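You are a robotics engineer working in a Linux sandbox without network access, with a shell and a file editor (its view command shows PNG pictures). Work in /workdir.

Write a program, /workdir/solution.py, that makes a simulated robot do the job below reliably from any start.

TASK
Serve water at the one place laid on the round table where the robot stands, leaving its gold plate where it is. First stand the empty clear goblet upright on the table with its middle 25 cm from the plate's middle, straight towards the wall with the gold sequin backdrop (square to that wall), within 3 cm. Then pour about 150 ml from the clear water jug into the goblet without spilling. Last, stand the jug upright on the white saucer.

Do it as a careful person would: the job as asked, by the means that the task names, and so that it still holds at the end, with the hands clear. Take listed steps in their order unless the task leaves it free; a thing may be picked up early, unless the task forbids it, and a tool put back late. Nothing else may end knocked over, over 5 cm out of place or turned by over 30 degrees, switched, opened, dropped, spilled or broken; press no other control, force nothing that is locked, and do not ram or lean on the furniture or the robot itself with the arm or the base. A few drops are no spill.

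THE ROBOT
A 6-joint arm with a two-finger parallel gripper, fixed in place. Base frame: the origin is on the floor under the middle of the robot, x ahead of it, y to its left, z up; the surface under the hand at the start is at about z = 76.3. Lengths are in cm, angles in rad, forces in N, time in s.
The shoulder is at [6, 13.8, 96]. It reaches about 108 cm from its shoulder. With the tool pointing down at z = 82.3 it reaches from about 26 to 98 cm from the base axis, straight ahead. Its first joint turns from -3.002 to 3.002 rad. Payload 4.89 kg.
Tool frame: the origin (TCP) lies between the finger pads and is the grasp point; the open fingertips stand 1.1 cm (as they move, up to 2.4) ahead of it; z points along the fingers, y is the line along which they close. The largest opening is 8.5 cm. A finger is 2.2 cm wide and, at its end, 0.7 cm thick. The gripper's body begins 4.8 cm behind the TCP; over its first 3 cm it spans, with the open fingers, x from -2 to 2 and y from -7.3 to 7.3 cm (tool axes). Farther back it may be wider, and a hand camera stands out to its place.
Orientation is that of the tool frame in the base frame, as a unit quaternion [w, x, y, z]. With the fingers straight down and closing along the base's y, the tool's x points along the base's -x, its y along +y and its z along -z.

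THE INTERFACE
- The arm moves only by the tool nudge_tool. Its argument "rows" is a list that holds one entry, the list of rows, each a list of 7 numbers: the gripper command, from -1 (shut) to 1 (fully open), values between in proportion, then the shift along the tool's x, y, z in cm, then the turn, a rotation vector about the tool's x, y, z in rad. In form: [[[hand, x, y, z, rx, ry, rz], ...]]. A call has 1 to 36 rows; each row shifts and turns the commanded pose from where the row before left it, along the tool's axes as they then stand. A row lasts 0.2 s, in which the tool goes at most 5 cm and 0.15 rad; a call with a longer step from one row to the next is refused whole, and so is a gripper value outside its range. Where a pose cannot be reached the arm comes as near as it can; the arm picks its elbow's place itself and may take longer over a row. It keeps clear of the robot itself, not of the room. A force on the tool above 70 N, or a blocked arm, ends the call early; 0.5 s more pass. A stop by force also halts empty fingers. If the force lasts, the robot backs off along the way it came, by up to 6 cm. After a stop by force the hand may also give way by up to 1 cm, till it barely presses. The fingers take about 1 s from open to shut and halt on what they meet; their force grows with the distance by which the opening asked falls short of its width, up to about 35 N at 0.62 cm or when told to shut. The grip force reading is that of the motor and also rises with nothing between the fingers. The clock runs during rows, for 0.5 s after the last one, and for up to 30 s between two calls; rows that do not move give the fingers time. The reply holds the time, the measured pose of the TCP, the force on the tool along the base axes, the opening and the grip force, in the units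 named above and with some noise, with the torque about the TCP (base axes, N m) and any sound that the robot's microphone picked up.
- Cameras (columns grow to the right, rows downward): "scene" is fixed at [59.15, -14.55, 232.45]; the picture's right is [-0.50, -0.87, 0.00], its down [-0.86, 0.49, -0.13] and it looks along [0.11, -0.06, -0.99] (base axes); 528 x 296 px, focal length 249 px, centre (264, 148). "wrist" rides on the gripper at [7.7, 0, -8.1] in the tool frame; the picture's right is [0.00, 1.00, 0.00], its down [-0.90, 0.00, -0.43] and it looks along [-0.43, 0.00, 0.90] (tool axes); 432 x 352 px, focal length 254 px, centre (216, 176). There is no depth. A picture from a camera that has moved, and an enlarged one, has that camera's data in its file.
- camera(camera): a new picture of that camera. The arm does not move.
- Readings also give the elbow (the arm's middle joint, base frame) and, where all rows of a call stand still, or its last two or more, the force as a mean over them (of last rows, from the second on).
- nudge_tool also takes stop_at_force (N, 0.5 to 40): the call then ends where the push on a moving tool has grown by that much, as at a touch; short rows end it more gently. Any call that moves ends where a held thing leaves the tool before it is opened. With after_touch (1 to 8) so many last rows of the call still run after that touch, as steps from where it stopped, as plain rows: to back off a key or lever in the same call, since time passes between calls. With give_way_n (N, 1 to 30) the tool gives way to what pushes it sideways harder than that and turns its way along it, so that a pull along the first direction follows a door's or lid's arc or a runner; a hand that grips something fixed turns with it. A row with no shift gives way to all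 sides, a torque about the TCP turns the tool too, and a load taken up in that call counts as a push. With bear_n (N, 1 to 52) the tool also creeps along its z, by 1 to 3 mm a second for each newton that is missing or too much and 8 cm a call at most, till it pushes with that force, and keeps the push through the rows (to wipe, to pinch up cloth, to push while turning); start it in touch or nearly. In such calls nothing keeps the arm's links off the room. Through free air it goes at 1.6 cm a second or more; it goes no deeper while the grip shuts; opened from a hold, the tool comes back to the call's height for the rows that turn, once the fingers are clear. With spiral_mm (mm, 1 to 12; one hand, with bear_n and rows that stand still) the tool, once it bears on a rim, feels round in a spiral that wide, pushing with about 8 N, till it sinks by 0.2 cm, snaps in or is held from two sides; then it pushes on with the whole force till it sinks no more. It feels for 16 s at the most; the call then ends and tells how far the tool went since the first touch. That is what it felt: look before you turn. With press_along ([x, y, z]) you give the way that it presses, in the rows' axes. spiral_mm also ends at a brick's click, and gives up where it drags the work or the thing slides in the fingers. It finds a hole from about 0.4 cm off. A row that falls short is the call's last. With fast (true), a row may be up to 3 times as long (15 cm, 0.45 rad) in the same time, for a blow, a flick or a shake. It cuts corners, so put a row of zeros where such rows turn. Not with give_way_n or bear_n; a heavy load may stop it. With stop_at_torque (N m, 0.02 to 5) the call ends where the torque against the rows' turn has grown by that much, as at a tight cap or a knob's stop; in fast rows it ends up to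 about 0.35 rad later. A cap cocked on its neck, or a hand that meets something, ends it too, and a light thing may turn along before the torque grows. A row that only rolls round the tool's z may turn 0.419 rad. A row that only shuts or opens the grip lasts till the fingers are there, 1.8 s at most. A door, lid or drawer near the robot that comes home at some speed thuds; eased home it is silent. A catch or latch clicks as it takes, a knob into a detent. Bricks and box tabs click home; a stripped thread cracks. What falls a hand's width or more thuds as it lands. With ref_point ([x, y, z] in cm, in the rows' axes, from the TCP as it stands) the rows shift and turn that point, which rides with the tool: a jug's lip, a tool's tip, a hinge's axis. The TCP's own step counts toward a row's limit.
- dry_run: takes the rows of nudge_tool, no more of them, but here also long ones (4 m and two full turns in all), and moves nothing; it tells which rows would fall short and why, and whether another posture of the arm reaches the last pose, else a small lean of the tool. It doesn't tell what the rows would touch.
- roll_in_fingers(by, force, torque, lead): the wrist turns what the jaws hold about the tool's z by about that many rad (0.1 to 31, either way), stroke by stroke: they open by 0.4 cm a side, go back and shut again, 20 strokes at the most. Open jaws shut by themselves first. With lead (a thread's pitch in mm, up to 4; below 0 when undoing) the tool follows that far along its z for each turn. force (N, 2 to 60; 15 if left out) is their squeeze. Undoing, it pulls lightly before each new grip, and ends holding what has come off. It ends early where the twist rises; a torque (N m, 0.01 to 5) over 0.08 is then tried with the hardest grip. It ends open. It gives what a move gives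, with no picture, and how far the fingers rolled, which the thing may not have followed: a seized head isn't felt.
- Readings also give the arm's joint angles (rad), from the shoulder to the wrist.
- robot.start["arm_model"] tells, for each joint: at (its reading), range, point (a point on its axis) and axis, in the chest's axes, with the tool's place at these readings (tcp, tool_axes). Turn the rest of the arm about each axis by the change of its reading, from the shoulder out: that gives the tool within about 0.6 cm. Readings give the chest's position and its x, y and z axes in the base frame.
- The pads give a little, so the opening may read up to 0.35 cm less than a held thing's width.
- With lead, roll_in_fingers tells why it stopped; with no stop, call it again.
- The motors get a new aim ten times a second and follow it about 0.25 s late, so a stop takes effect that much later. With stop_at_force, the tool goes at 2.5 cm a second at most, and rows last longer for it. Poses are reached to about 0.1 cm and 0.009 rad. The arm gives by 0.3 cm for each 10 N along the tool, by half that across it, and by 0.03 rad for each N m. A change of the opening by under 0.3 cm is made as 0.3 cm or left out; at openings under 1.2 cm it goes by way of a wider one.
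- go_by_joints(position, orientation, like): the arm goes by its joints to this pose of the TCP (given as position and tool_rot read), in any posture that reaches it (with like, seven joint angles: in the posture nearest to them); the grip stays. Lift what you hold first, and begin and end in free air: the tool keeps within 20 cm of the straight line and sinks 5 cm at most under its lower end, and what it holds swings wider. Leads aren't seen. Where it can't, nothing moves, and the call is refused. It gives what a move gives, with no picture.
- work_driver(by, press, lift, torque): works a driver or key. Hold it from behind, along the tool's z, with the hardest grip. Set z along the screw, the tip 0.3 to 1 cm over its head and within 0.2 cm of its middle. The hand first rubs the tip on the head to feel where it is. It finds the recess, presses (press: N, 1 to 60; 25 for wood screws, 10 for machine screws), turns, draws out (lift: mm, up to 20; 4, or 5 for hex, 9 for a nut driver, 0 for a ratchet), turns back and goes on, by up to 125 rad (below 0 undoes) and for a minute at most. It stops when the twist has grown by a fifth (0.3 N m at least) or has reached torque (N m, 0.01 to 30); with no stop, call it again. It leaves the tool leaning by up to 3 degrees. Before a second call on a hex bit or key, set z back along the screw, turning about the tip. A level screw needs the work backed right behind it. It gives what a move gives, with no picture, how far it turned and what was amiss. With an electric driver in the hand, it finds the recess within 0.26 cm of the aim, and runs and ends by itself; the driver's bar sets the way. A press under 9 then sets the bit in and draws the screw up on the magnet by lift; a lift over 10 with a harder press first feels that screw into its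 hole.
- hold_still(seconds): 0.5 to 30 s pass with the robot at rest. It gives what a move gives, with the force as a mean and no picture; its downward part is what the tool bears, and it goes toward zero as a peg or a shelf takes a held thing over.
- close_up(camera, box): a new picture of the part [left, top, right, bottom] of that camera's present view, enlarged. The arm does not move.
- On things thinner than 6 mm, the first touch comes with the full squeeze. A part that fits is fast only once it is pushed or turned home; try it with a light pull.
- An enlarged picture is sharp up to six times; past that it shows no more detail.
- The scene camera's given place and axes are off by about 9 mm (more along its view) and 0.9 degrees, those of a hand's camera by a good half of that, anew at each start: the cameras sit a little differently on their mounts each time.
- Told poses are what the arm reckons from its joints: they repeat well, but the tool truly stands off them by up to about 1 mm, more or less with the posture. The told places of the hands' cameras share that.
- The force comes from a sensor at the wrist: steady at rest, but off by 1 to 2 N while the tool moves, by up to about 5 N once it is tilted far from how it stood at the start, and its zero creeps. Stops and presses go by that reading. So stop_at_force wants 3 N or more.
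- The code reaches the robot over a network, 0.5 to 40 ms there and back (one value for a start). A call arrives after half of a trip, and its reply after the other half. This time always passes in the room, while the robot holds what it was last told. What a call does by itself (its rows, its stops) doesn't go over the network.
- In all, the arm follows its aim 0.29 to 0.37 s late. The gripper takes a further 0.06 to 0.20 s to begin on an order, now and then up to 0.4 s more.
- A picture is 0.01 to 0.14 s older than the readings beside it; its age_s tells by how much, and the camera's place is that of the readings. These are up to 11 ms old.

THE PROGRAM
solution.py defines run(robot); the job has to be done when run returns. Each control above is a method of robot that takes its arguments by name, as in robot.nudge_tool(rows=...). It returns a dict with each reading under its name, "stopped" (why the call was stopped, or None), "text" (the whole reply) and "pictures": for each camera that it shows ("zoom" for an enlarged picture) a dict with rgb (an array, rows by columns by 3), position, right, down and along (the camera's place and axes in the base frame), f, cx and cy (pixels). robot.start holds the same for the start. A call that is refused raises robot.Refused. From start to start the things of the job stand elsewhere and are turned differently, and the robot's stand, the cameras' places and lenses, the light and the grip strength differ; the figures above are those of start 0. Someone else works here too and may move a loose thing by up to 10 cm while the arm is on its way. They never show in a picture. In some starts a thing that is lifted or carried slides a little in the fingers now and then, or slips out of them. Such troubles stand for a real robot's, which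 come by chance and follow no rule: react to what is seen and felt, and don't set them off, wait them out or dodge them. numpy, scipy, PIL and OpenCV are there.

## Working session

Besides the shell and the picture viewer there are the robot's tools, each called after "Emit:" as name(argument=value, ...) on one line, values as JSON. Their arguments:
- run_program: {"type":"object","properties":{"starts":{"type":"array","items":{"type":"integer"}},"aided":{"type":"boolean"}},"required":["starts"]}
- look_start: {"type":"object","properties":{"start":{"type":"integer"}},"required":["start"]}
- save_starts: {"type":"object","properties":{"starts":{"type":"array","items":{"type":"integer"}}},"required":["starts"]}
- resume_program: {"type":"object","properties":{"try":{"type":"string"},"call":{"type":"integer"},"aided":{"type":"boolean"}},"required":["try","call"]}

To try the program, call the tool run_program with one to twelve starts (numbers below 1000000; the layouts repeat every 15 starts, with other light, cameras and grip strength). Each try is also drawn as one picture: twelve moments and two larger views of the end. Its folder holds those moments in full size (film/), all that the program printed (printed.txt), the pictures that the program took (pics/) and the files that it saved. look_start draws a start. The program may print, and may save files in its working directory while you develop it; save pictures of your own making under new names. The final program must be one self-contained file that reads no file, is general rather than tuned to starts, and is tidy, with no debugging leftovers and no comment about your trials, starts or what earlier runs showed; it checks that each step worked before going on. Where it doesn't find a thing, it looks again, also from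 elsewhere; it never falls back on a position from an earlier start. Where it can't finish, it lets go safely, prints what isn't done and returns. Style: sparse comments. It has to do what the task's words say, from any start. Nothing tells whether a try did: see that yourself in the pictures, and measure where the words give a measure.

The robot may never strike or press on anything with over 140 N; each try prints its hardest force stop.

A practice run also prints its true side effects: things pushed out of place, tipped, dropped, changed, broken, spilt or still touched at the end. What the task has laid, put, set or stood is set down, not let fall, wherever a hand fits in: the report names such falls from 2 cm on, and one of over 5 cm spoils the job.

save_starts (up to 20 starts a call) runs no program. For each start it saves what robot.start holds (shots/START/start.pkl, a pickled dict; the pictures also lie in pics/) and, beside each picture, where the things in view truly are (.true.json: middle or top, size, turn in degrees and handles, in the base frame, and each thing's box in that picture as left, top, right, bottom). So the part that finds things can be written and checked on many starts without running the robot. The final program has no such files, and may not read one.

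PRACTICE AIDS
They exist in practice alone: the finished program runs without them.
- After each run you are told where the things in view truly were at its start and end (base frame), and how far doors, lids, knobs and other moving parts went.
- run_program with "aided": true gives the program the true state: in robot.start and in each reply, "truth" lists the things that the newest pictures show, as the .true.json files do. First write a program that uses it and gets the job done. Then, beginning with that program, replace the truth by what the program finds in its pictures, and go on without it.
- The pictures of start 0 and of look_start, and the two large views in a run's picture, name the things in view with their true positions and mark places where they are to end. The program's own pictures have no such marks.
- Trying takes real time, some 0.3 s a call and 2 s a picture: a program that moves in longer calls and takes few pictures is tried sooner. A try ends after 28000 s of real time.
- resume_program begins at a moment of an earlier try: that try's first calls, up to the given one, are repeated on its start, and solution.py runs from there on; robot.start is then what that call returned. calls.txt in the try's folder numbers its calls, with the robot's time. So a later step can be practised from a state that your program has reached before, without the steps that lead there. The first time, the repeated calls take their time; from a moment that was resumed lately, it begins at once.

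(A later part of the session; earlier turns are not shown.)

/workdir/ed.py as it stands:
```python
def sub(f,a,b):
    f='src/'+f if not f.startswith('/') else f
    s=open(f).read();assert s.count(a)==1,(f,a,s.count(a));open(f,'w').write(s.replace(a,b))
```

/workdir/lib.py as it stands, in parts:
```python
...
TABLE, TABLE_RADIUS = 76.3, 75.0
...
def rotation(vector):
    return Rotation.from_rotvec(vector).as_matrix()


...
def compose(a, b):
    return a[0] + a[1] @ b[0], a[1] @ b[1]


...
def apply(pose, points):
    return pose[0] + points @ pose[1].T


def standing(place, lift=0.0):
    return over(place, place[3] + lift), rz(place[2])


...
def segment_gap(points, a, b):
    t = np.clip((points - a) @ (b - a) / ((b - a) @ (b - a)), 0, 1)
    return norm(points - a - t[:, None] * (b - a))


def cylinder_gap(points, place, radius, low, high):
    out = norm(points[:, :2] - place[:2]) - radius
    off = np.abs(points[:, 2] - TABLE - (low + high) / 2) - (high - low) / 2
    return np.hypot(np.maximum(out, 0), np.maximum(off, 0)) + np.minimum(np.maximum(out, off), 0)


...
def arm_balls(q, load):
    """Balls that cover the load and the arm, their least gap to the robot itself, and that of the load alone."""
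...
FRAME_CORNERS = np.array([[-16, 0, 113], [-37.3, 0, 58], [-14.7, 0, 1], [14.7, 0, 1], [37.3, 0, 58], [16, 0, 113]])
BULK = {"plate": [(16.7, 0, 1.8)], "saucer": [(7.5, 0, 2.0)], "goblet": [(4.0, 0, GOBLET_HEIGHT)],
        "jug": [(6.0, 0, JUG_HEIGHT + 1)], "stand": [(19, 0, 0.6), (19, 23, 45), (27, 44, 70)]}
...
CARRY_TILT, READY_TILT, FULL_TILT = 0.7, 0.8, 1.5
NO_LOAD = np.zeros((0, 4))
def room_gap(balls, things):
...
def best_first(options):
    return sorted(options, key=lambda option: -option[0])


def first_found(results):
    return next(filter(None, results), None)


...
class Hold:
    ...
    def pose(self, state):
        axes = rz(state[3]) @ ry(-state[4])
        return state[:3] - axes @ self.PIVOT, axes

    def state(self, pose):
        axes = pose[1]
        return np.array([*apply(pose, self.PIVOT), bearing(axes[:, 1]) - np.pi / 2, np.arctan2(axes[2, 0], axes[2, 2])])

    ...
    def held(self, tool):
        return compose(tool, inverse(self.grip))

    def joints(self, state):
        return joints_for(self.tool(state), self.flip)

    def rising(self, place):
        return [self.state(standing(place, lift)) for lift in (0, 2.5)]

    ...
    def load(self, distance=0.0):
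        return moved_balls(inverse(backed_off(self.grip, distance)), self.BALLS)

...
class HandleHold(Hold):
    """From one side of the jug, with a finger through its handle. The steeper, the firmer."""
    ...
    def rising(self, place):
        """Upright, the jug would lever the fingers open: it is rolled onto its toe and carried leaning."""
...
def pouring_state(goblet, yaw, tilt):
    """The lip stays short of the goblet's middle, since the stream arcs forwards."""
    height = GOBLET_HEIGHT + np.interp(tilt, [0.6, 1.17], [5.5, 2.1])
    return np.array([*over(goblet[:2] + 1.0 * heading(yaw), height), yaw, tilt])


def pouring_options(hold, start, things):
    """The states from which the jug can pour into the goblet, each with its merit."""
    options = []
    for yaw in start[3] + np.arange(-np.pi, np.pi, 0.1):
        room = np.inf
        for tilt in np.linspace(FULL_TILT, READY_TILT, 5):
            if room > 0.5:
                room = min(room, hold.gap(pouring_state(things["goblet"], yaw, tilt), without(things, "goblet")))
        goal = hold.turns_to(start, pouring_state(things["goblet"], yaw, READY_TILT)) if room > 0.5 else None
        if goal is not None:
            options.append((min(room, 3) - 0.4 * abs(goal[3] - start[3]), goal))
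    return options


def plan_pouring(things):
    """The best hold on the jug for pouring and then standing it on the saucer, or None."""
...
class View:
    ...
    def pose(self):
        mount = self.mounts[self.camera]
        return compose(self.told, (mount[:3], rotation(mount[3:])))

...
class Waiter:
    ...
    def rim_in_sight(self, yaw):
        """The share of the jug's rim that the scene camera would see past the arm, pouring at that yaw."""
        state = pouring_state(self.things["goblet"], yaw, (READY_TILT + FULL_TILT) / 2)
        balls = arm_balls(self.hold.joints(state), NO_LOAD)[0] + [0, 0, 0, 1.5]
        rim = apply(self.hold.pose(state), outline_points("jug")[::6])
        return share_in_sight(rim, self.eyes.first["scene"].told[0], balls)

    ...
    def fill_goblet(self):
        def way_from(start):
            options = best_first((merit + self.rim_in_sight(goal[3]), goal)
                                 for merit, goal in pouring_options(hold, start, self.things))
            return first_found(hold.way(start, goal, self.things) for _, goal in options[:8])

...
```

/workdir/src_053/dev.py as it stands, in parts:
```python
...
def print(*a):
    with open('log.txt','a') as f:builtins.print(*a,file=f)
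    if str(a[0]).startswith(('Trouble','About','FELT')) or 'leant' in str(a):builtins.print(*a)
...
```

```bash
cd /workdir && cat > f4.py <<'E'
import glob,re,pickle,sys
from lib import *
np.set_printoptions(precision=2,suppress=True,linewidth=250)
def why(h,st,T):
    q=h.joints(st)
    if q is None:return 'J'
    balls,own,lg=arm_balls(q,h.load());n=len(h.BALLS)
    d={'own':own if own<=0 else 99,'load':lg,'tab':np.min(balls[n:,2]-balls[n:,3])-TABLE}
    for k in('plate','saucer'):d[k]=room_gap(balls,{k:T[k]})
    p=T['stand'];c=apply(standing(p),FRAME_CORNERS)
    for i,s in enumerate(BULK['stand']):
        g=cylinder_gap(balls[:,:3],p,*s)-balls[:,3];d['cyl%d/%d'%(i,g.argmin()-n)]=g.min()
    g=np.min([segment_gap(balls[:,:3],a,b)-1.3 for a,b in zip(c,c[1:])],axis=0)-balls[:,3];d['bar/%d'%(g.argmin()-n)]=g.min()
    k=min(d,key=d.get);return '%s=%.1f'%(k,d[k])
f=sorted(glob.glob('runs/051_start2/v*watch*jug.pkl'))[3];P=pickle.load(open(f,'rb'));T=P['things']
for grip in (None,P['grip']):
    h=HandleHold(1,.8,np.pi,1)
    if grip:h.grip=grip
    y0=h.rising(T['jug'])[-1][3]
    for y in list(np.arange(-1.05,-.7,.05))+list(np.arange(.85,1.15,.05)):
        print('%.2f'%y,*[why(h,pouring_state(T['goblet'],y0+y,t),T).ljust(14) for t in np.linspace(1.5,.8,5)],h.joints(pouring_state(T['goblet'],y0+y,1.5)))
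    print()
E
python3 f4.py; grep -h "max tilt" runs/04*/log.txt runs/05*/log.txt runs/03*/log.txt| awk '{print $NF}' | sort -n | tail -8 | xargs
```

```text
-1.05 bar/15=-0.9    cyl2/14=2.6    cyl2/14=6.0    plate=6.0      plate=4.1      [-1.3   0.75  0.9   0.58  2.52  1.44]
-1.00 bar/15=-0.2    cyl2/14=3.4    cyl2/14=6.7    plate=6.0      plate=4.1      [-1.3   0.72  0.96  0.64  2.56  1.39]
-0.95 bar/15=0.8     cyl2/14=4.1    cyl2/14=7.4    plate=6.0      plate=4.1      [-1.3   0.69  1.02  0.72  2.61  1.34]
-0.90 own=-0.1       cyl2/14=4.8    bar/9=7.9      plate=6.0      plate=4.1      [-1.3   0.65  1.08  0.8   2.65  1.28]
-0.85 own=-0.7       own=-0.5       bar/9=7.8      plate=6.0      plate=4.1      [-1.3   0.62  1.15  0.89  2.69  1.21]
-0.80 own=-1.3       own=-0.9       own=-0.1       plate=6.0      plate=4.1      [-1.3   0.59  1.21  1.01  2.73  1.13]
-0.75 own=-1.8       own=-1.1       own=-0.2       plate=6.1      plate=4.2      [-1.31  0.56  1.28  1.14  2.77  1.03]
-0.70 own=-2.0       own=-1.1       own=-0.0       plate=6.2      plate=4.4      [-1.31  0.53  1.35  1.29  2.8   0.9 ]
0.85 bar/-18=-0.3   bar/-18=-0.3   bar/-18=0.0    bar/-18=0.4    own=-0.0       [-1.68  0.59  1.7   3.57  1.42 -1.33]
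0.90 bar/-18=-0.3   bar/-18=-0.5   bar/-18=-0.3   bar/-18=0.1    bar/-17=0.2    [-1.69  0.6   1.68  3.56  1.37 -1.34]
0.95 bar/-18=-0.4   bar/-18=-0.7   bar/-18=-0.5   bar/-18=-0.3   bar/-17=-0.1   [-1.7   0.6   1.67  3.55  1.31 -1.36]
1.00 bar/-28=-0.6   bar/-18=-0.9   bar/-18=-0.8   bar/-18=-0.6   bar/-17=-0.4   [-1.71  0.61  1.66  3.54  1.25 -1.38]
1.05 bar/-28=-1.0   bar/-18=-1.0   bar/-18=-1.0   bar/-18=-0.9   bar/-17=-0.7   [-1.72  0.62  1.64  3.52  1.19 -1.4 ]
1.10 bar/-28=-1.3   bar/-18=-1.1   bar/-18=-1.3   bar/-18=-1.3   bar/-17=-0.9   [-1.73  0.63  1.62  3.51  1.14 -1.42]

-1.05 bar/15=-1.4    bar/15=1.8     cyl2/14=5.7    plate=6.0      plate=4.1      [-1.29  0.83  0.8   0.38  2.54  1.71]
-1.00 bar/15=-0.9    bar/15=2.8     cyl2/14=6.4    plate=6.0      plate=4.1      [-1.29  0.8   0.86  0.44  2.59  1.68]
-0.95 bar/15=-0.3    bar/15=4.0     cyl2/14=7.1    plate=6.0      plate=4.1      [-1.29  0.76  0.93  0.5   2.63  1.64]
-0.90 bar/15=0.5     bar/15=5.2     load=7.6       plate=6.0      plate=4.1      [-1.29  0.73  0.99  0.57  2.68  1.6 ]
-0.85 own=-0.3       own=-0.5       own=-0.3       plate=6.0      plate=4.1      [-1.29  0.69  1.05  0.64  2.73  1.55]
-0.80 own=-1.1       own=-1.2       own=-0.8       own=-0.0       plate=4.1      [-1.29  0.66  1.12  0.74  2.77  1.48]
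-0.75 own=-1.9       own=-1.8       own=-1.2       own=-0.2       plate=4.2      [-1.29  0.62  1.19  0.85  2.82  1.4 ]
-0.70 J              own=-2.1       own=-1.3       own=-0.2       plate=4.4      None
0.85 bar/-18=-0.3   bar/-18=-0.3   bar/-18=0.0    bar/-18=0.4    bar/-17=0.6    [-1.68  0.63  1.71  3.73  1.43 -1.19]
0.90 bar/-18=-0.3   bar/-18=-0.5   bar/-18=-0.3   bar/-18=0.1    bar/-17=0.2    [-1.69  0.64  1.7   3.72  1.37 -1.2 ]
0.95 bar/-18=-0.4   bar/-18=-0.7   bar/-18=-0.5   bar/-18=-0.3   bar/-17=-0.1   [-1.7   0.64  1.68  3.71  1.31 -1.21]
1.00 bar/-28=-0.6   bar/-18=-0.9   bar/-18=-0.8   bar/-18=-0.6   bar/-17=-0.4   [-1.71  0.65  1.67  3.7   1.25 -1.22]
1.05 bar/-28=-1.0   bar/-18=-1.0   bar/-18=-1.0   bar/-18=-0.9   bar/-17=-0.7   [-1.72  0.66  1.65  3.69  1.19 -1.23]
1.10 bar/-28=-1.3   bar/-18=-1.1   bar/-18=-1.3   bar/-18=-1.3   bar/-17=-0.9   [-1.73  0.67  1.63  3.67  1.13 -1.25]

80.9 81.4 81.9 81.9 81.9 82.1 82.5 85.4
```

```bash
cd /workdir && python3 - <<'E'
from ed import sub
sub('c_plan.py','def pouring_options(hold, start, things):','def pouring_options(hold, start, things, last_tilt=FULL_TILT):')
sub('c_plan.py','''    for yaw in start[3] + np.arange(-np.pi, np.pi, 0.1):
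        room = np.inf
        for tilt in np.linspace(FULL_TILT, READY_TILT, 5):''','''    for yaw in start[3] + np.arange(-np.pi, np.pi, 0.05):
        room = np.inf
        for tilt in np.linspace(last_tilt, READY_TILT, 5):''')
sub('j_job.py','''            options = best_first((merit + self.rim_in_sight(goal[3]), goal)
                                 for merit, goal in pouring_options(hold, start, self.things))
''','''            options = first_found(pouring_options(hold, start, self.things, FULL_TILT - less) for less in (0, 0.06))
            options = best_first((merit + self.rim_in_sight(goal[3]), goal) for merit, goal in options or ())
''')
sub('j_job.py','''        balls = arm_balls(self.hold.joints(state), NO_LOAD)[0] + [0, 0, 0, 1.5]
''','''        joints = self.hold.joints(state)
        if joints is None:
            return 0.0
        balls = arm_balls(joints, NO_LOAD)[0] + [0, 0, 0, 1.5]
''')
E
cp lib.py lib_053.py; sh mk.sh final; python3 unused.py
cat > f5.py <<'E'
import glob,pickle,sys,time
import lib,lib_053
from lib import *
R=np.random.default_rng(1)
for d in sys.argv[1:]:
    f=sorted(glob.glob('runs/'+d+'/v*seen_in_place-jug.pkl'))[0];T0=pickle.load(open(f,'rb'))['things'];out=[]
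    for M in (lib_053,lib):
        bad=n=np_=bs=0;t=time.process_time()
        for _ in range(4):
            T={k:v+[*R.normal(0,.25,2),0,0] for k,v in T0.items()};t=time.process_time();h=M.plan_pouring(T);t=time.process_time()-t
            if not h:np_+=1;continue
            for _ in range(6):
                tool=compose(h.pose(h.rising(T['jug'])[-1]),h.planned)
                h.grip=compose(h.planned,(R.normal(0,.2,3),rotation(R.normal(0,1,3)*[.02,.06,.04])));s=h.state(h.held(tool));n+=1
                o=M.pouring_options(h,s,T) or (M is lib and M.pouring_options(h,s,T,1.44));bad+=not o
        out.append(f'noplan {np_} noway {bad}/{n} t {t:.1f}')
    print(d,*out,sep=' | ',flush=True)
E
nproc; (python3 f5.py 051_start2 050_start17 047_start92 052_start10 & python3 f5.py 052_start9 051_start11 051_start6 052_start12; wait)
```

```text
unused {'_', 'run'} undefined set()
self undefined set()
[] 1569
2
052_start9 | noplan 0 noway 0/24 t 0.6 | noplan 0 noway 0/24 t 0.7
051_start2 | noplan 0 noway 4/24 t 0.7 | noplan 0 noway 0/24 t 1.0
051_start11 | noplan 0 noway 0/24 t 0.6 | noplan 0 noway 0/24 t 0.9
050_start17 | noplan 0 noway 4/24 t 2.6 | noplan 0 noway 0/24 t 0.9
051_start6 | noplan 0 noway 0/24 t 0.4 | noplan 0 noway 0/24 t 0.7
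052_start12 | noplan 0 noway 0/24 t 0.9 | noplan 0 noway 0/24 t 1.2
047_start92 | noplan 0 noway 4/24 t 7.9 | noplan 0 noway 0/24 t 0.9
052_start10 | noplan 1 noway 0/18 t 0.5 | noplan 0 noway 0/24 t 0.8
```

```bash
cd /workdir && cp -r src src_054 && cmp lib.py solution.py && md5sum solution.py && awk 'length>120' solution.py
```

```text
5536561a8808d5833d17305ac2992efa  solution.py
```

Emit:
run_program(starts=[114,115,116,117,118,119,120,121,122,123,124,125])

```text
start 114: the program ran to its end; ended at 414 s after 318 calls; force stops 0; side effects: none; picture: runs/054_start114/film.png
truly, at the start (base frame, cm): goblet middle [48.0, -77.0, 83.7], turned 180.0 degrees; front round table top [45.0, -105.0, 76.3], turned 180.0 degrees; water jug middle [65.0, -65.4, 86.8], turned -90.0 degrees; saucer top [66.6, -42.4, 76.9], turned -127.0 degrees; charger plate middle [37.4, -46.0, 77.2], turned -180.0 degrees
truly, at the end (base frame, cm): goblet middle [37.8, -71.1, 83.7], turned -179.0 degrees; front round table top [45.0, -105.0, 76.3], turned 180.0 degrees; water jug middle [65.4, -44.7, 88.2], turned -113.0 degrees; charger plate middle [37.4, -46.0, 77.2], turned -180.0 degrees
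truly, parts that move: flat-topped stand chandelier turns from -35 (shut) to 35 (open) degrees: 0 at the start, 0 to 0 on the way, 0 at the end
About 136 ml served.

start 115: the program ran to its end; ended at 399 s after 334 calls; force stops 0; side effects: none; picture: runs/054_start115/film.png
truly, at the start (base frame, cm): goblet middle [43.0, -72.0, 83.7], turned 180.0 degrees; front round table top [40.0, -100.0, 76.3], turned 180.0 degrees; water jug middle [60.0, -60.4, 86.8], turned -90.0 degrees; saucer top [63.4, -36.4, 76.9], turned 72.0 degrees
truly, at the end (base frame, cm): goblet middle [34.8, -68.2, 83.7], turned 179.0 degrees; front round table top [40.0, -100.0, 76.3], turned 180.0 degrees; water jug middle [63.1, -38.6, 88.0], turned -96.0 degrees
truly, parts that move: flat-topped stand chandelier turns from -35 (shut) to 35 (open) degrees: 0 at the start, 0 to 0 on the way, 0 at the end
About 175 ml served.

start 116: the program ran to its end; ended at 381 s after 310 calls; force stops 0; side effects: none; picture: runs/054_start116/film.png
truly, at the start (base frame, cm): goblet middle [38.0, -77.0, 83.7], turned 180.0 degrees; front round table top [35.0, -105.0, 76.3], turned 180.0 degrees; water jug middle [60.0, -55.3, 86.8], turned 92.0 degrees; saucer top [44.7, -45.9, 76.9], turned 1.0 degrees; charger plate middle [17.5, -50.8, 77.2], turned 180.0 degrees
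truly, at the end (base frame, cm): goblet middle [17.7, -76.1, 83.7], turned 162.0 degrees; front round table top [35.0, -105.0, 76.3], turned 180.0 degrees; water jug middle [47.0, -44.9, 88.1], turned 23.0 degrees; charger plate middle [17.5, -50.8, 77.2], turned 180.0 degrees
truly, parts that move: flat-topped stand chandelier turns from -35 (shut) to 35 (open) degrees: 0 at the start, 0 to 0 on the way, 0 at the end
About 159 ml served.

start 117: the program ran to its end; ended at 406 s after 312 calls; force stops 0; side effects: none; picture: runs/054_start117/film.png
truly, at the start (base frame, cm): goblet middle [77.8, -17.0, 83.7], turned -135.0 degrees; front round table top [95.5, -38.9, 76.3], turned -135.0 degrees; water jug middle [80.2, 17.8, 86.8], turned -33.0 degrees; saucer top [55.6, 14.5, 76.9], turned 123.0 degrees; saucer middle [55.6, 14.5, 77.3], turned 123.0 degrees
truly, at the end (base frame, cm): goblet middle [62.7, -30.2, 83.7], turned -137.0 degrees; front round table top [95.5, -38.9, 76.3], turned -135.0 degrees; water jug middle [54.2, 12.9, 88.1], turned -127.0 degrees; saucer middle [55.8, 14.8, 77.3], turned 124.0 degrees
truly, parts that move: flat-topped stand chandelier turns from -35 (shut) to 35 (open) degrees: 0 at the start, 0 to 0 on the way, 0 at the end
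About 150 ml served.

start 118: the program ran to its end; ended at 406 s after 315 calls; force stops 0; side effects: none; picture: runs/054_start118/film.png
truly, at the start (base frame, cm): goblet middle [77.8, -17.0, 83.7], turned -135.0 degrees; front round table top [95.5, -38.9, 76.3], turned -135.0 degrees; water jug middle [81.6, 3.2, 86.8], turned -45.0 degrees; saucer top [62.7, 19.4, 76.9], turned -58.0 degrees
truly, at the end (base frame, cm): goblet middle [62.6, -30.4, 83.7], turned -137.0 degrees; front round table top [95.5, -38.9, 76.3], turned -135.0 degrees; water jug middle [61.4, 17.7, 88.1], turned -129.0 degrees
truly, parts that move: flat-topped stand chandelier turns from -35 (shut) to 35 (open) degrees: 0 at the start, 0 to 0 on the way, 0 at the end
About 149 ml served.

start 119: the program ran to its end; ended at 385 s after 304 calls; force stops 0; side effects: none; picture: runs/054_start119/film.png
truly, at the start (base frame, cm): goblet middle [48.0, -72.0, 83.7], turned 180.0 degrees; front round table top [45.0, -100.0, 76.3], turned 180.0 degrees; water jug middle [65.0, -60.4, 86.8], turned -90.0 degrees; saucer top [65.6, -36.9, 76.9], turned 91.0 degrees
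truly, at the end (base frame, cm): goblet middle [34.4, -67.4, 83.7], turned 179.0 degrees; front round table top [45.0, -100.0, 76.3], turned 180.0 degrees; water jug middle [64.6, -38.9, 88.1], turned -114.0 degrees
truly, parts that move: flat-topped stand chandelier turns from -35 (shut) to 35 (open) degrees: 0 at the start, 0 to 0 on the way, 0 at the end
About 157 ml served.

start 120: the program ran to its end; ended at 414 s after 329 calls; force stops 0; side effects: none; picture: runs/054_start120/film.png
truly, at the start (base frame, cm): goblet middle [74.3, -20.5, 83.7], turned -135.0 degrees; front round table top [91.9, -42.4, 76.3], turned -135.0 degrees; water jug middle [78.1, -0.3, 86.8], turned -45.0 degrees; saucer top [54.9, 13.9, 76.9], turned 41.0 degrees; saucer middle [54.9, 13.9, 77.3], turned 41.0 degrees
truly, at the end (base frame, cm): goblet middle [58.8, -26.7, 83.7], turned -132.0 degrees; front round table top [91.9, -42.4, 76.3], turned -135.0 degrees; water jug middle [55.3, 11.6, 88.1], turned -77.0 degrees; saucer middle [54.8, 14.0, 77.3], turned 41.0 degrees
truly, parts that move: flat-topped stand chandelier turns from -35 (shut) to 35 (open) degrees: 0 at the start, 0 to 0 on the way, 0 at the end
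About 150 ml served.

start 121: the program ran to its end; ended at 381 s after 312 calls; force stops 0; side effects: none; picture: runs/054_start121/film.png
truly, at the start (base frame, cm): goblet middle [77.8, -17.0, 83.7], turned -135.0 degrees; front round table top [95.5, -38.9, 76.3], turned -135.0 degrees; water jug middle [81.2, 15.3, 86.8], turned 38.0 degrees; saucer top [58.0, 12.7, 76.9], turned -135.0 degrees; fork middle [33.0, -39.7, 77.1], turned 12.0 degrees
truly, at the end (base frame, cm): goblet middle [60.3, -26.7, 83.7], turned -136.0 degrees; front round table top [95.5, -38.9, 76.3], turned -135.0 degrees; water jug middle [60.1, 13.4, 88.1], turned 19.0 degrees; fork middle [33.0, -39.7, 77.1], turned 12.0 degrees
truly, parts that move: flat-topped stand chandelier turns from -35 (shut) to 35 (open) degrees: 0 at the start, 0 to 0 on the way, 0 at the end
About 161 ml served.

start 122: the program ran to its end; ended at 398 s after 311 calls; force stops 0; side effects: none; picture: runs/054_start122/film.png
truly, at the start (base frame, cm): goblet middle [43.0, -72.0, 83.7], turned 180.0 degrees; front round table top [40.0, -100.0, 76.3], turned 180.0 degrees; water jug middle [51.4, -51.9, 86.8], turned 178.0 degrees; saucer top [60.1, -34.1, 76.9], turned -2.0 degrees
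truly, at the end (base frame, cm): goblet middle [22.5, -71.0, 83.7], turned 155.0 degrees; front round table top [40.0, -100.0, 76.3], turned 180.0 degrees; water jug middle [59.4, -32.1, 88.0], turned 110.0 degrees
truly, parts that move: flat-topped stand chandelier turns from -35 (shut) to 35 (open) degrees: 0 at the start, 0 to 0 on the way, 0 at the end
About 150 ml served.

start 123: the program ran to its end; ended at 415 s after 323 calls; force stops 0; side effects: none; picture: runs/054_start123/film.png
truly, at the start (base frame, cm): goblet middle [48.0, -77.0, 83.7], turned 180.0 degrees; front round table top [45.0, -105.0, 76.3], turned 180.0 degrees; water jug middle [63.9, -58.0, 86.8], turned -171.0 degrees; saucer top [64.0, -40.7, 76.9], turned -88.0 degrees
truly, at the end (base frame, cm): goblet middle [28.6, -72.5, 83.7], turned -180.0 degrees; front round table top [45.0, -105.0, 76.3], turned 180.0 degrees; water jug middle [62.0, -41.1, 88.0], turned -166.0 degrees
truly, parts that move: flat-topped stand chandelier turns from -35 (shut) to 35 (open) degrees: 0 at the start, 0 to 0 on the way, 0 at the end
About 155 ml served.

start 124: the program ran to its end; ended at 317 s after 168 calls; force stops 0; side effects: jug tipped; tall stand was pushed out of place; jug is still touched; tall stand chandelier is still touched; picture: runs/054_start124/film.png
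truly, at the start (base frame, cm): goblet middle [48.0, -77.0, 83.7], turned 180.0 degrees; front round table top [45.0, -105.0, 76.3], turned 180.0 degrees; water jug middle [76.1, -56.3, 86.8], turned 3.0 degrees; saucer top [55.8, -39.9, 76.9], turned 71.0 degrees
truly, at the end (base frame, cm): goblet middle [27.9, -75.3, 83.7], turned 180.0 degrees; water jug middle [29.5, -86.1, 94.6], turned -106.0 degrees; saucer top [55.8, -39.9, 76.9], turned 71.0 degrees; flat-topped centrepiece stand middle [34.3, -103.6, 133.3], turned -150.0 degrees; flat-topped stand chandelier middle [31.9, -105.0, 127.1], turned to -0.2 degrees (shut -35.0, open 35.0)
truly, parts that move: flat-topped stand chandelier turns from -35 (shut) to 35 (open) degrees: 0 at the start, -0.4 to 0.1 on the way, -0.2 at the end
Trouble: the arm fell short of its aim
Trouble: the arm fell short of its aim
Trouble: the arm fell short of its aim
Trouble: the arm fell short of its aim
Trouble: the arm fell short of its aim
Trouble: there is no free spot for the jug
Trouble: there is no free spot for the jug
Trouble: there is no free spot for the jug
Trouble: there is no free spot for the jug
About 0 ml served. Not done: pour the water. Not done: stand the jug on the saucer.

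start 125: the program ran to its end; ended at 390 s after 298 calls; force stops 0; side effects: none; picture: runs/054_start125/film.png
truly, at the start (base frame, cm): goblet middle [43.0, -72.0, 83.7], turned 180.0 degrees; front round table top [40.0, -100.0, 76.3], turned 180.0 degrees; water jug middle [68.7, -49.4, 86.8], turned 104.0 degrees; saucer top [50.5, -34.1, 76.9], turned -95.0 degrees
truly, at the end (base frame, cm): goblet middle [23.0, -70.7, 83.7], turned 174.0 degrees; front round table top [40.0, -100.0, 76.3], turned 180.0 degrees; water jug middle [51.2, -31.7, 88.1], turned 73.0 degrees
truly, parts that move: flat-topped stand chandelier turns from -35 (shut) to 35 (open) degrees: 0 at the start, 0 to 0 on the way, 0 at the end
About 153 ml served.
```

```bash
cd /workdir && ls runs | tail -15 && ls runs/054_start124 runs/054_start124/film runs/054_start124/pics | head -100 && cat runs/054_start124/printed.txt && cat runs/054_start124/calls.txt | cut -c1-200 | head -150
```

```text
053_start111
053_start112
053_start113
054_start114
054_start115
054_start116
054_start117
054_start118
054_start119
054_start120
054_start121
054_start122
054_start123
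054_start124
054_start125
runs/054_start124:
calls.txt
film
film.png
pics
printed.txt
solution.py

runs/054_start124/film:
00_0s.png
01_18s.png
02_37s.png
03_56s.png
04_74s.png
05_99s.png
06_110s.png
07_133s.png
08_157s.png
09_187s.png
10_249s.png
11_317s.png

runs/054_start124/pics:
000_scene.json
000_scene.png
000_wrist.json
000_wrist.png
007_wrist.json
007_wrist.png
010_wrist.json
010_wrist.png
014_wrist.json
014_wrist.png
015_zoom.json
015_zoom.png
019_wrist.json
019_wrist.png
020_zoom.json
020_zoom.png
024_wrist.json
024_wrist.png
025_zoom.json
025_zoom.png
028_wrist.json
028_wrist.png
029_zoom.json
029_zoom.png
033_wrist.json
033_wrist.png
034_zoom.json
034_zoom.png
036_wrist.json
036_wrist.png
037_zoom.json
037_zoom.png
056_wrist.json
056_wrist.png
057_zoom.json
057_zoom.png
061_wrist.json
061_wrist.png
062_zoom.json
062_zoom.png
065_wrist.json
065_wrist.png
066_zoom.json
066_zoom.png
073_wrist.json
073_wrist.png
074_zoom.json
074_zoom.png
077_wrist.json
077_wrist.png
078_zoom.json
078_zoom.png
081_wrist.json
081_wrist.png
082_zoom.json
082_zoom.png
090_zoom.json
090_zoom.png
095_zoom.json
095_zoom.png
096_wrist.json
096_wrist.png
097_zoom.json
097_zoom.png
098_wrist.json
098_wrist.png
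099_zoom.json
099_zoom.png
104_zoom.json
104_zoom.png
105_wrist.json
105_wrist.png
106_zoom.json
106_zoom.png
162_zoom.json
162_zoom.png
184_zoom.json
Trouble: the arm fell short of its aim
Trouble: the arm fell short of its aim
Trouble: the arm fell short of its aim
Trouble: the arm fell short of its aim
Trouble: the arm fell short of its aim
Trouble: there is no free spot for the jug
Trouble: there is no free spot for the jug
Trouble: there is no free spot for the jug
Trouble: there is no free spot for the jug
About 0 ml served. Not done: pour the water. Not done: stand the jug on the saucer.
1 5.1 s nudge_tool
2 6.6 s go_by_joints
3 10.1 s nudge_tool
4 11.1 s hold_still
5 11.1 s camera
6 14.0 s nudge_tool
7 15.0 s hold_still
8 15.0 s camera
9 18.2 s nudge_tool
10 19.2 s hold_still
11 19.2 s camera
12 19.3 s close_up
13 25.4 s nudge_tool
14 26.4 s hold_still
15 26.5 s camera
16 26.5 s close_up
17 30.3 s nudge_tool
18 31.3 s hold_still
19 31.3 s camera
20 31.3 s close_up
21 33.5 s nudge_tool
22 34.5 s hold_still
23 34.5 s camera
24 34.5 s close_up
25 36.2 s nudge_tool
26 37.2 s hold_still
27 37.2 s camera
28 37.3 s close_up
29 41.0 s nudge_tool
30 41.0 s camera
31 41.0 s close_up
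32 44.7 s nudge_tool
33 46.6 s nudge_tool
34 48.2 s nudge_tool
35 49.2 s hold_still
36 50.3 s hold_still
37 54.2 s nudge_tool
38 55.2 s hold_still
39 56.2 s hold_still
40 62.0 s nudge_tool
41 63.4 s nudge_tool
42 66.3 s nudge_tool
43 68.2 s nudge_tool
44 69.2 s hold_still
45 69.2 s camera
46 69.2 s close_up
47 73.2 s nudge_tool
48 74.2 s hold_still
49 74.2 s camera
50 74.2 s close_up
51 77.9 s nudge_tool
52 78.9 s hold_still
53 78.9 s camera
54 78.9 s close_up
55 83.2 s nudge_tool
56 84.6 s go_by_joints
57 91.3 s nudge_tool
58 92.3 s hold_still
59 92.3 s camera
60 92.4 s close_up
61 94.3 s nudge_tool
62 95.3 s hold_still
63 95.3 s camera
64 95.4 s close_up
65 98.7 s nudge_tool
66 98.7 s camera
67 98.8 s close_up
68 102.1 s nudge_tool
69 104.0 s nudge_tool
70 110.2 s nudge_tool
71 111.3 s hold_still
72 112.3 s hold_still
73 112.3 s close_up
74 118.1 s nudge_tool
75 119.1 s hold_still
76 120.1 s hold_still
77 120.1 s close_up
78 120.3 s camera
79 120.3 s close_up
80 120.6 s camera
81 120.6 s close_up
82 125.2 s nudge_tool
83 126.3 s hold_still
84 127.3 s hold_still
85 127.3 s close_up
86 127.4 s camera
87 127.5 s close_up
88 128.5 s hold_still
89 129.5 s hold_still
90 130.5 s hold_still
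91 131.5 s hold_still
92 132.6 s hold_still
93 133.6 s hold_still
94 134.6 s hold_still
95 135.8 s nudge_tool
96 136.9 s hold_still
97 137.9 s hold_still
98 138.9 s hold_still
99 139.9 s hold_still
100 140.9 s hold_still
101 141.9 s hold_still
102 142.9 s hold_still
103 144.2 s nudge_tool
104 145.2 s hold_still
105 146.3 s hold_still
106 147.3 s hold_still
107 148.3 s hold_still
108 149.3 s hold_still
109 150.3 s hold_still
110 151.3 s hold_still
111 152.6 s nudge_tool
112 153.6 s hold_still
113 154.6 s hold_still
114 155.6 s hold_still
115 156.6 s hold_still
116 157.7 s hold_still
117 158.7 s hold_still
118 159.7 s hold_still
119 160.9 s nudge_tool
120 161.9 s hold_still
121 163.0 s hold_still
122 164.0 s hold_still
123 165.0 s hold_still
124 166.0 s hold_still
125 167.0 s hold_still
126 168.0 s hold_still
127 169.3 s nudge_tool
128 170.3 s hold_still
129 171.3 s hold_still
130 172.3 s hold_still
131 173.4 s hold_still
132 174.4 s hold_still
133 175.4 s hold_still
134 176.4 s hold_still
135 177.4 s hold_still
136 178.4 s hold_still
137 178.4 s close_up
138 186.8 s nudge_tool
139 194.7 s nudge_tool
140 200.0 s nudge_tool
141 202.7 s nudge_tool
142 203.8 s nudge_tool
143 205.2 s nudge_tool
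144 206.2 s hold_still
145 207.3 s nudge_tool
146 208.3 s hold_still
147 209.4 s nudge_tool
148 210.4 s hold_still
149 211.5 s nudge_tool
150 212.5 s hold_still
```

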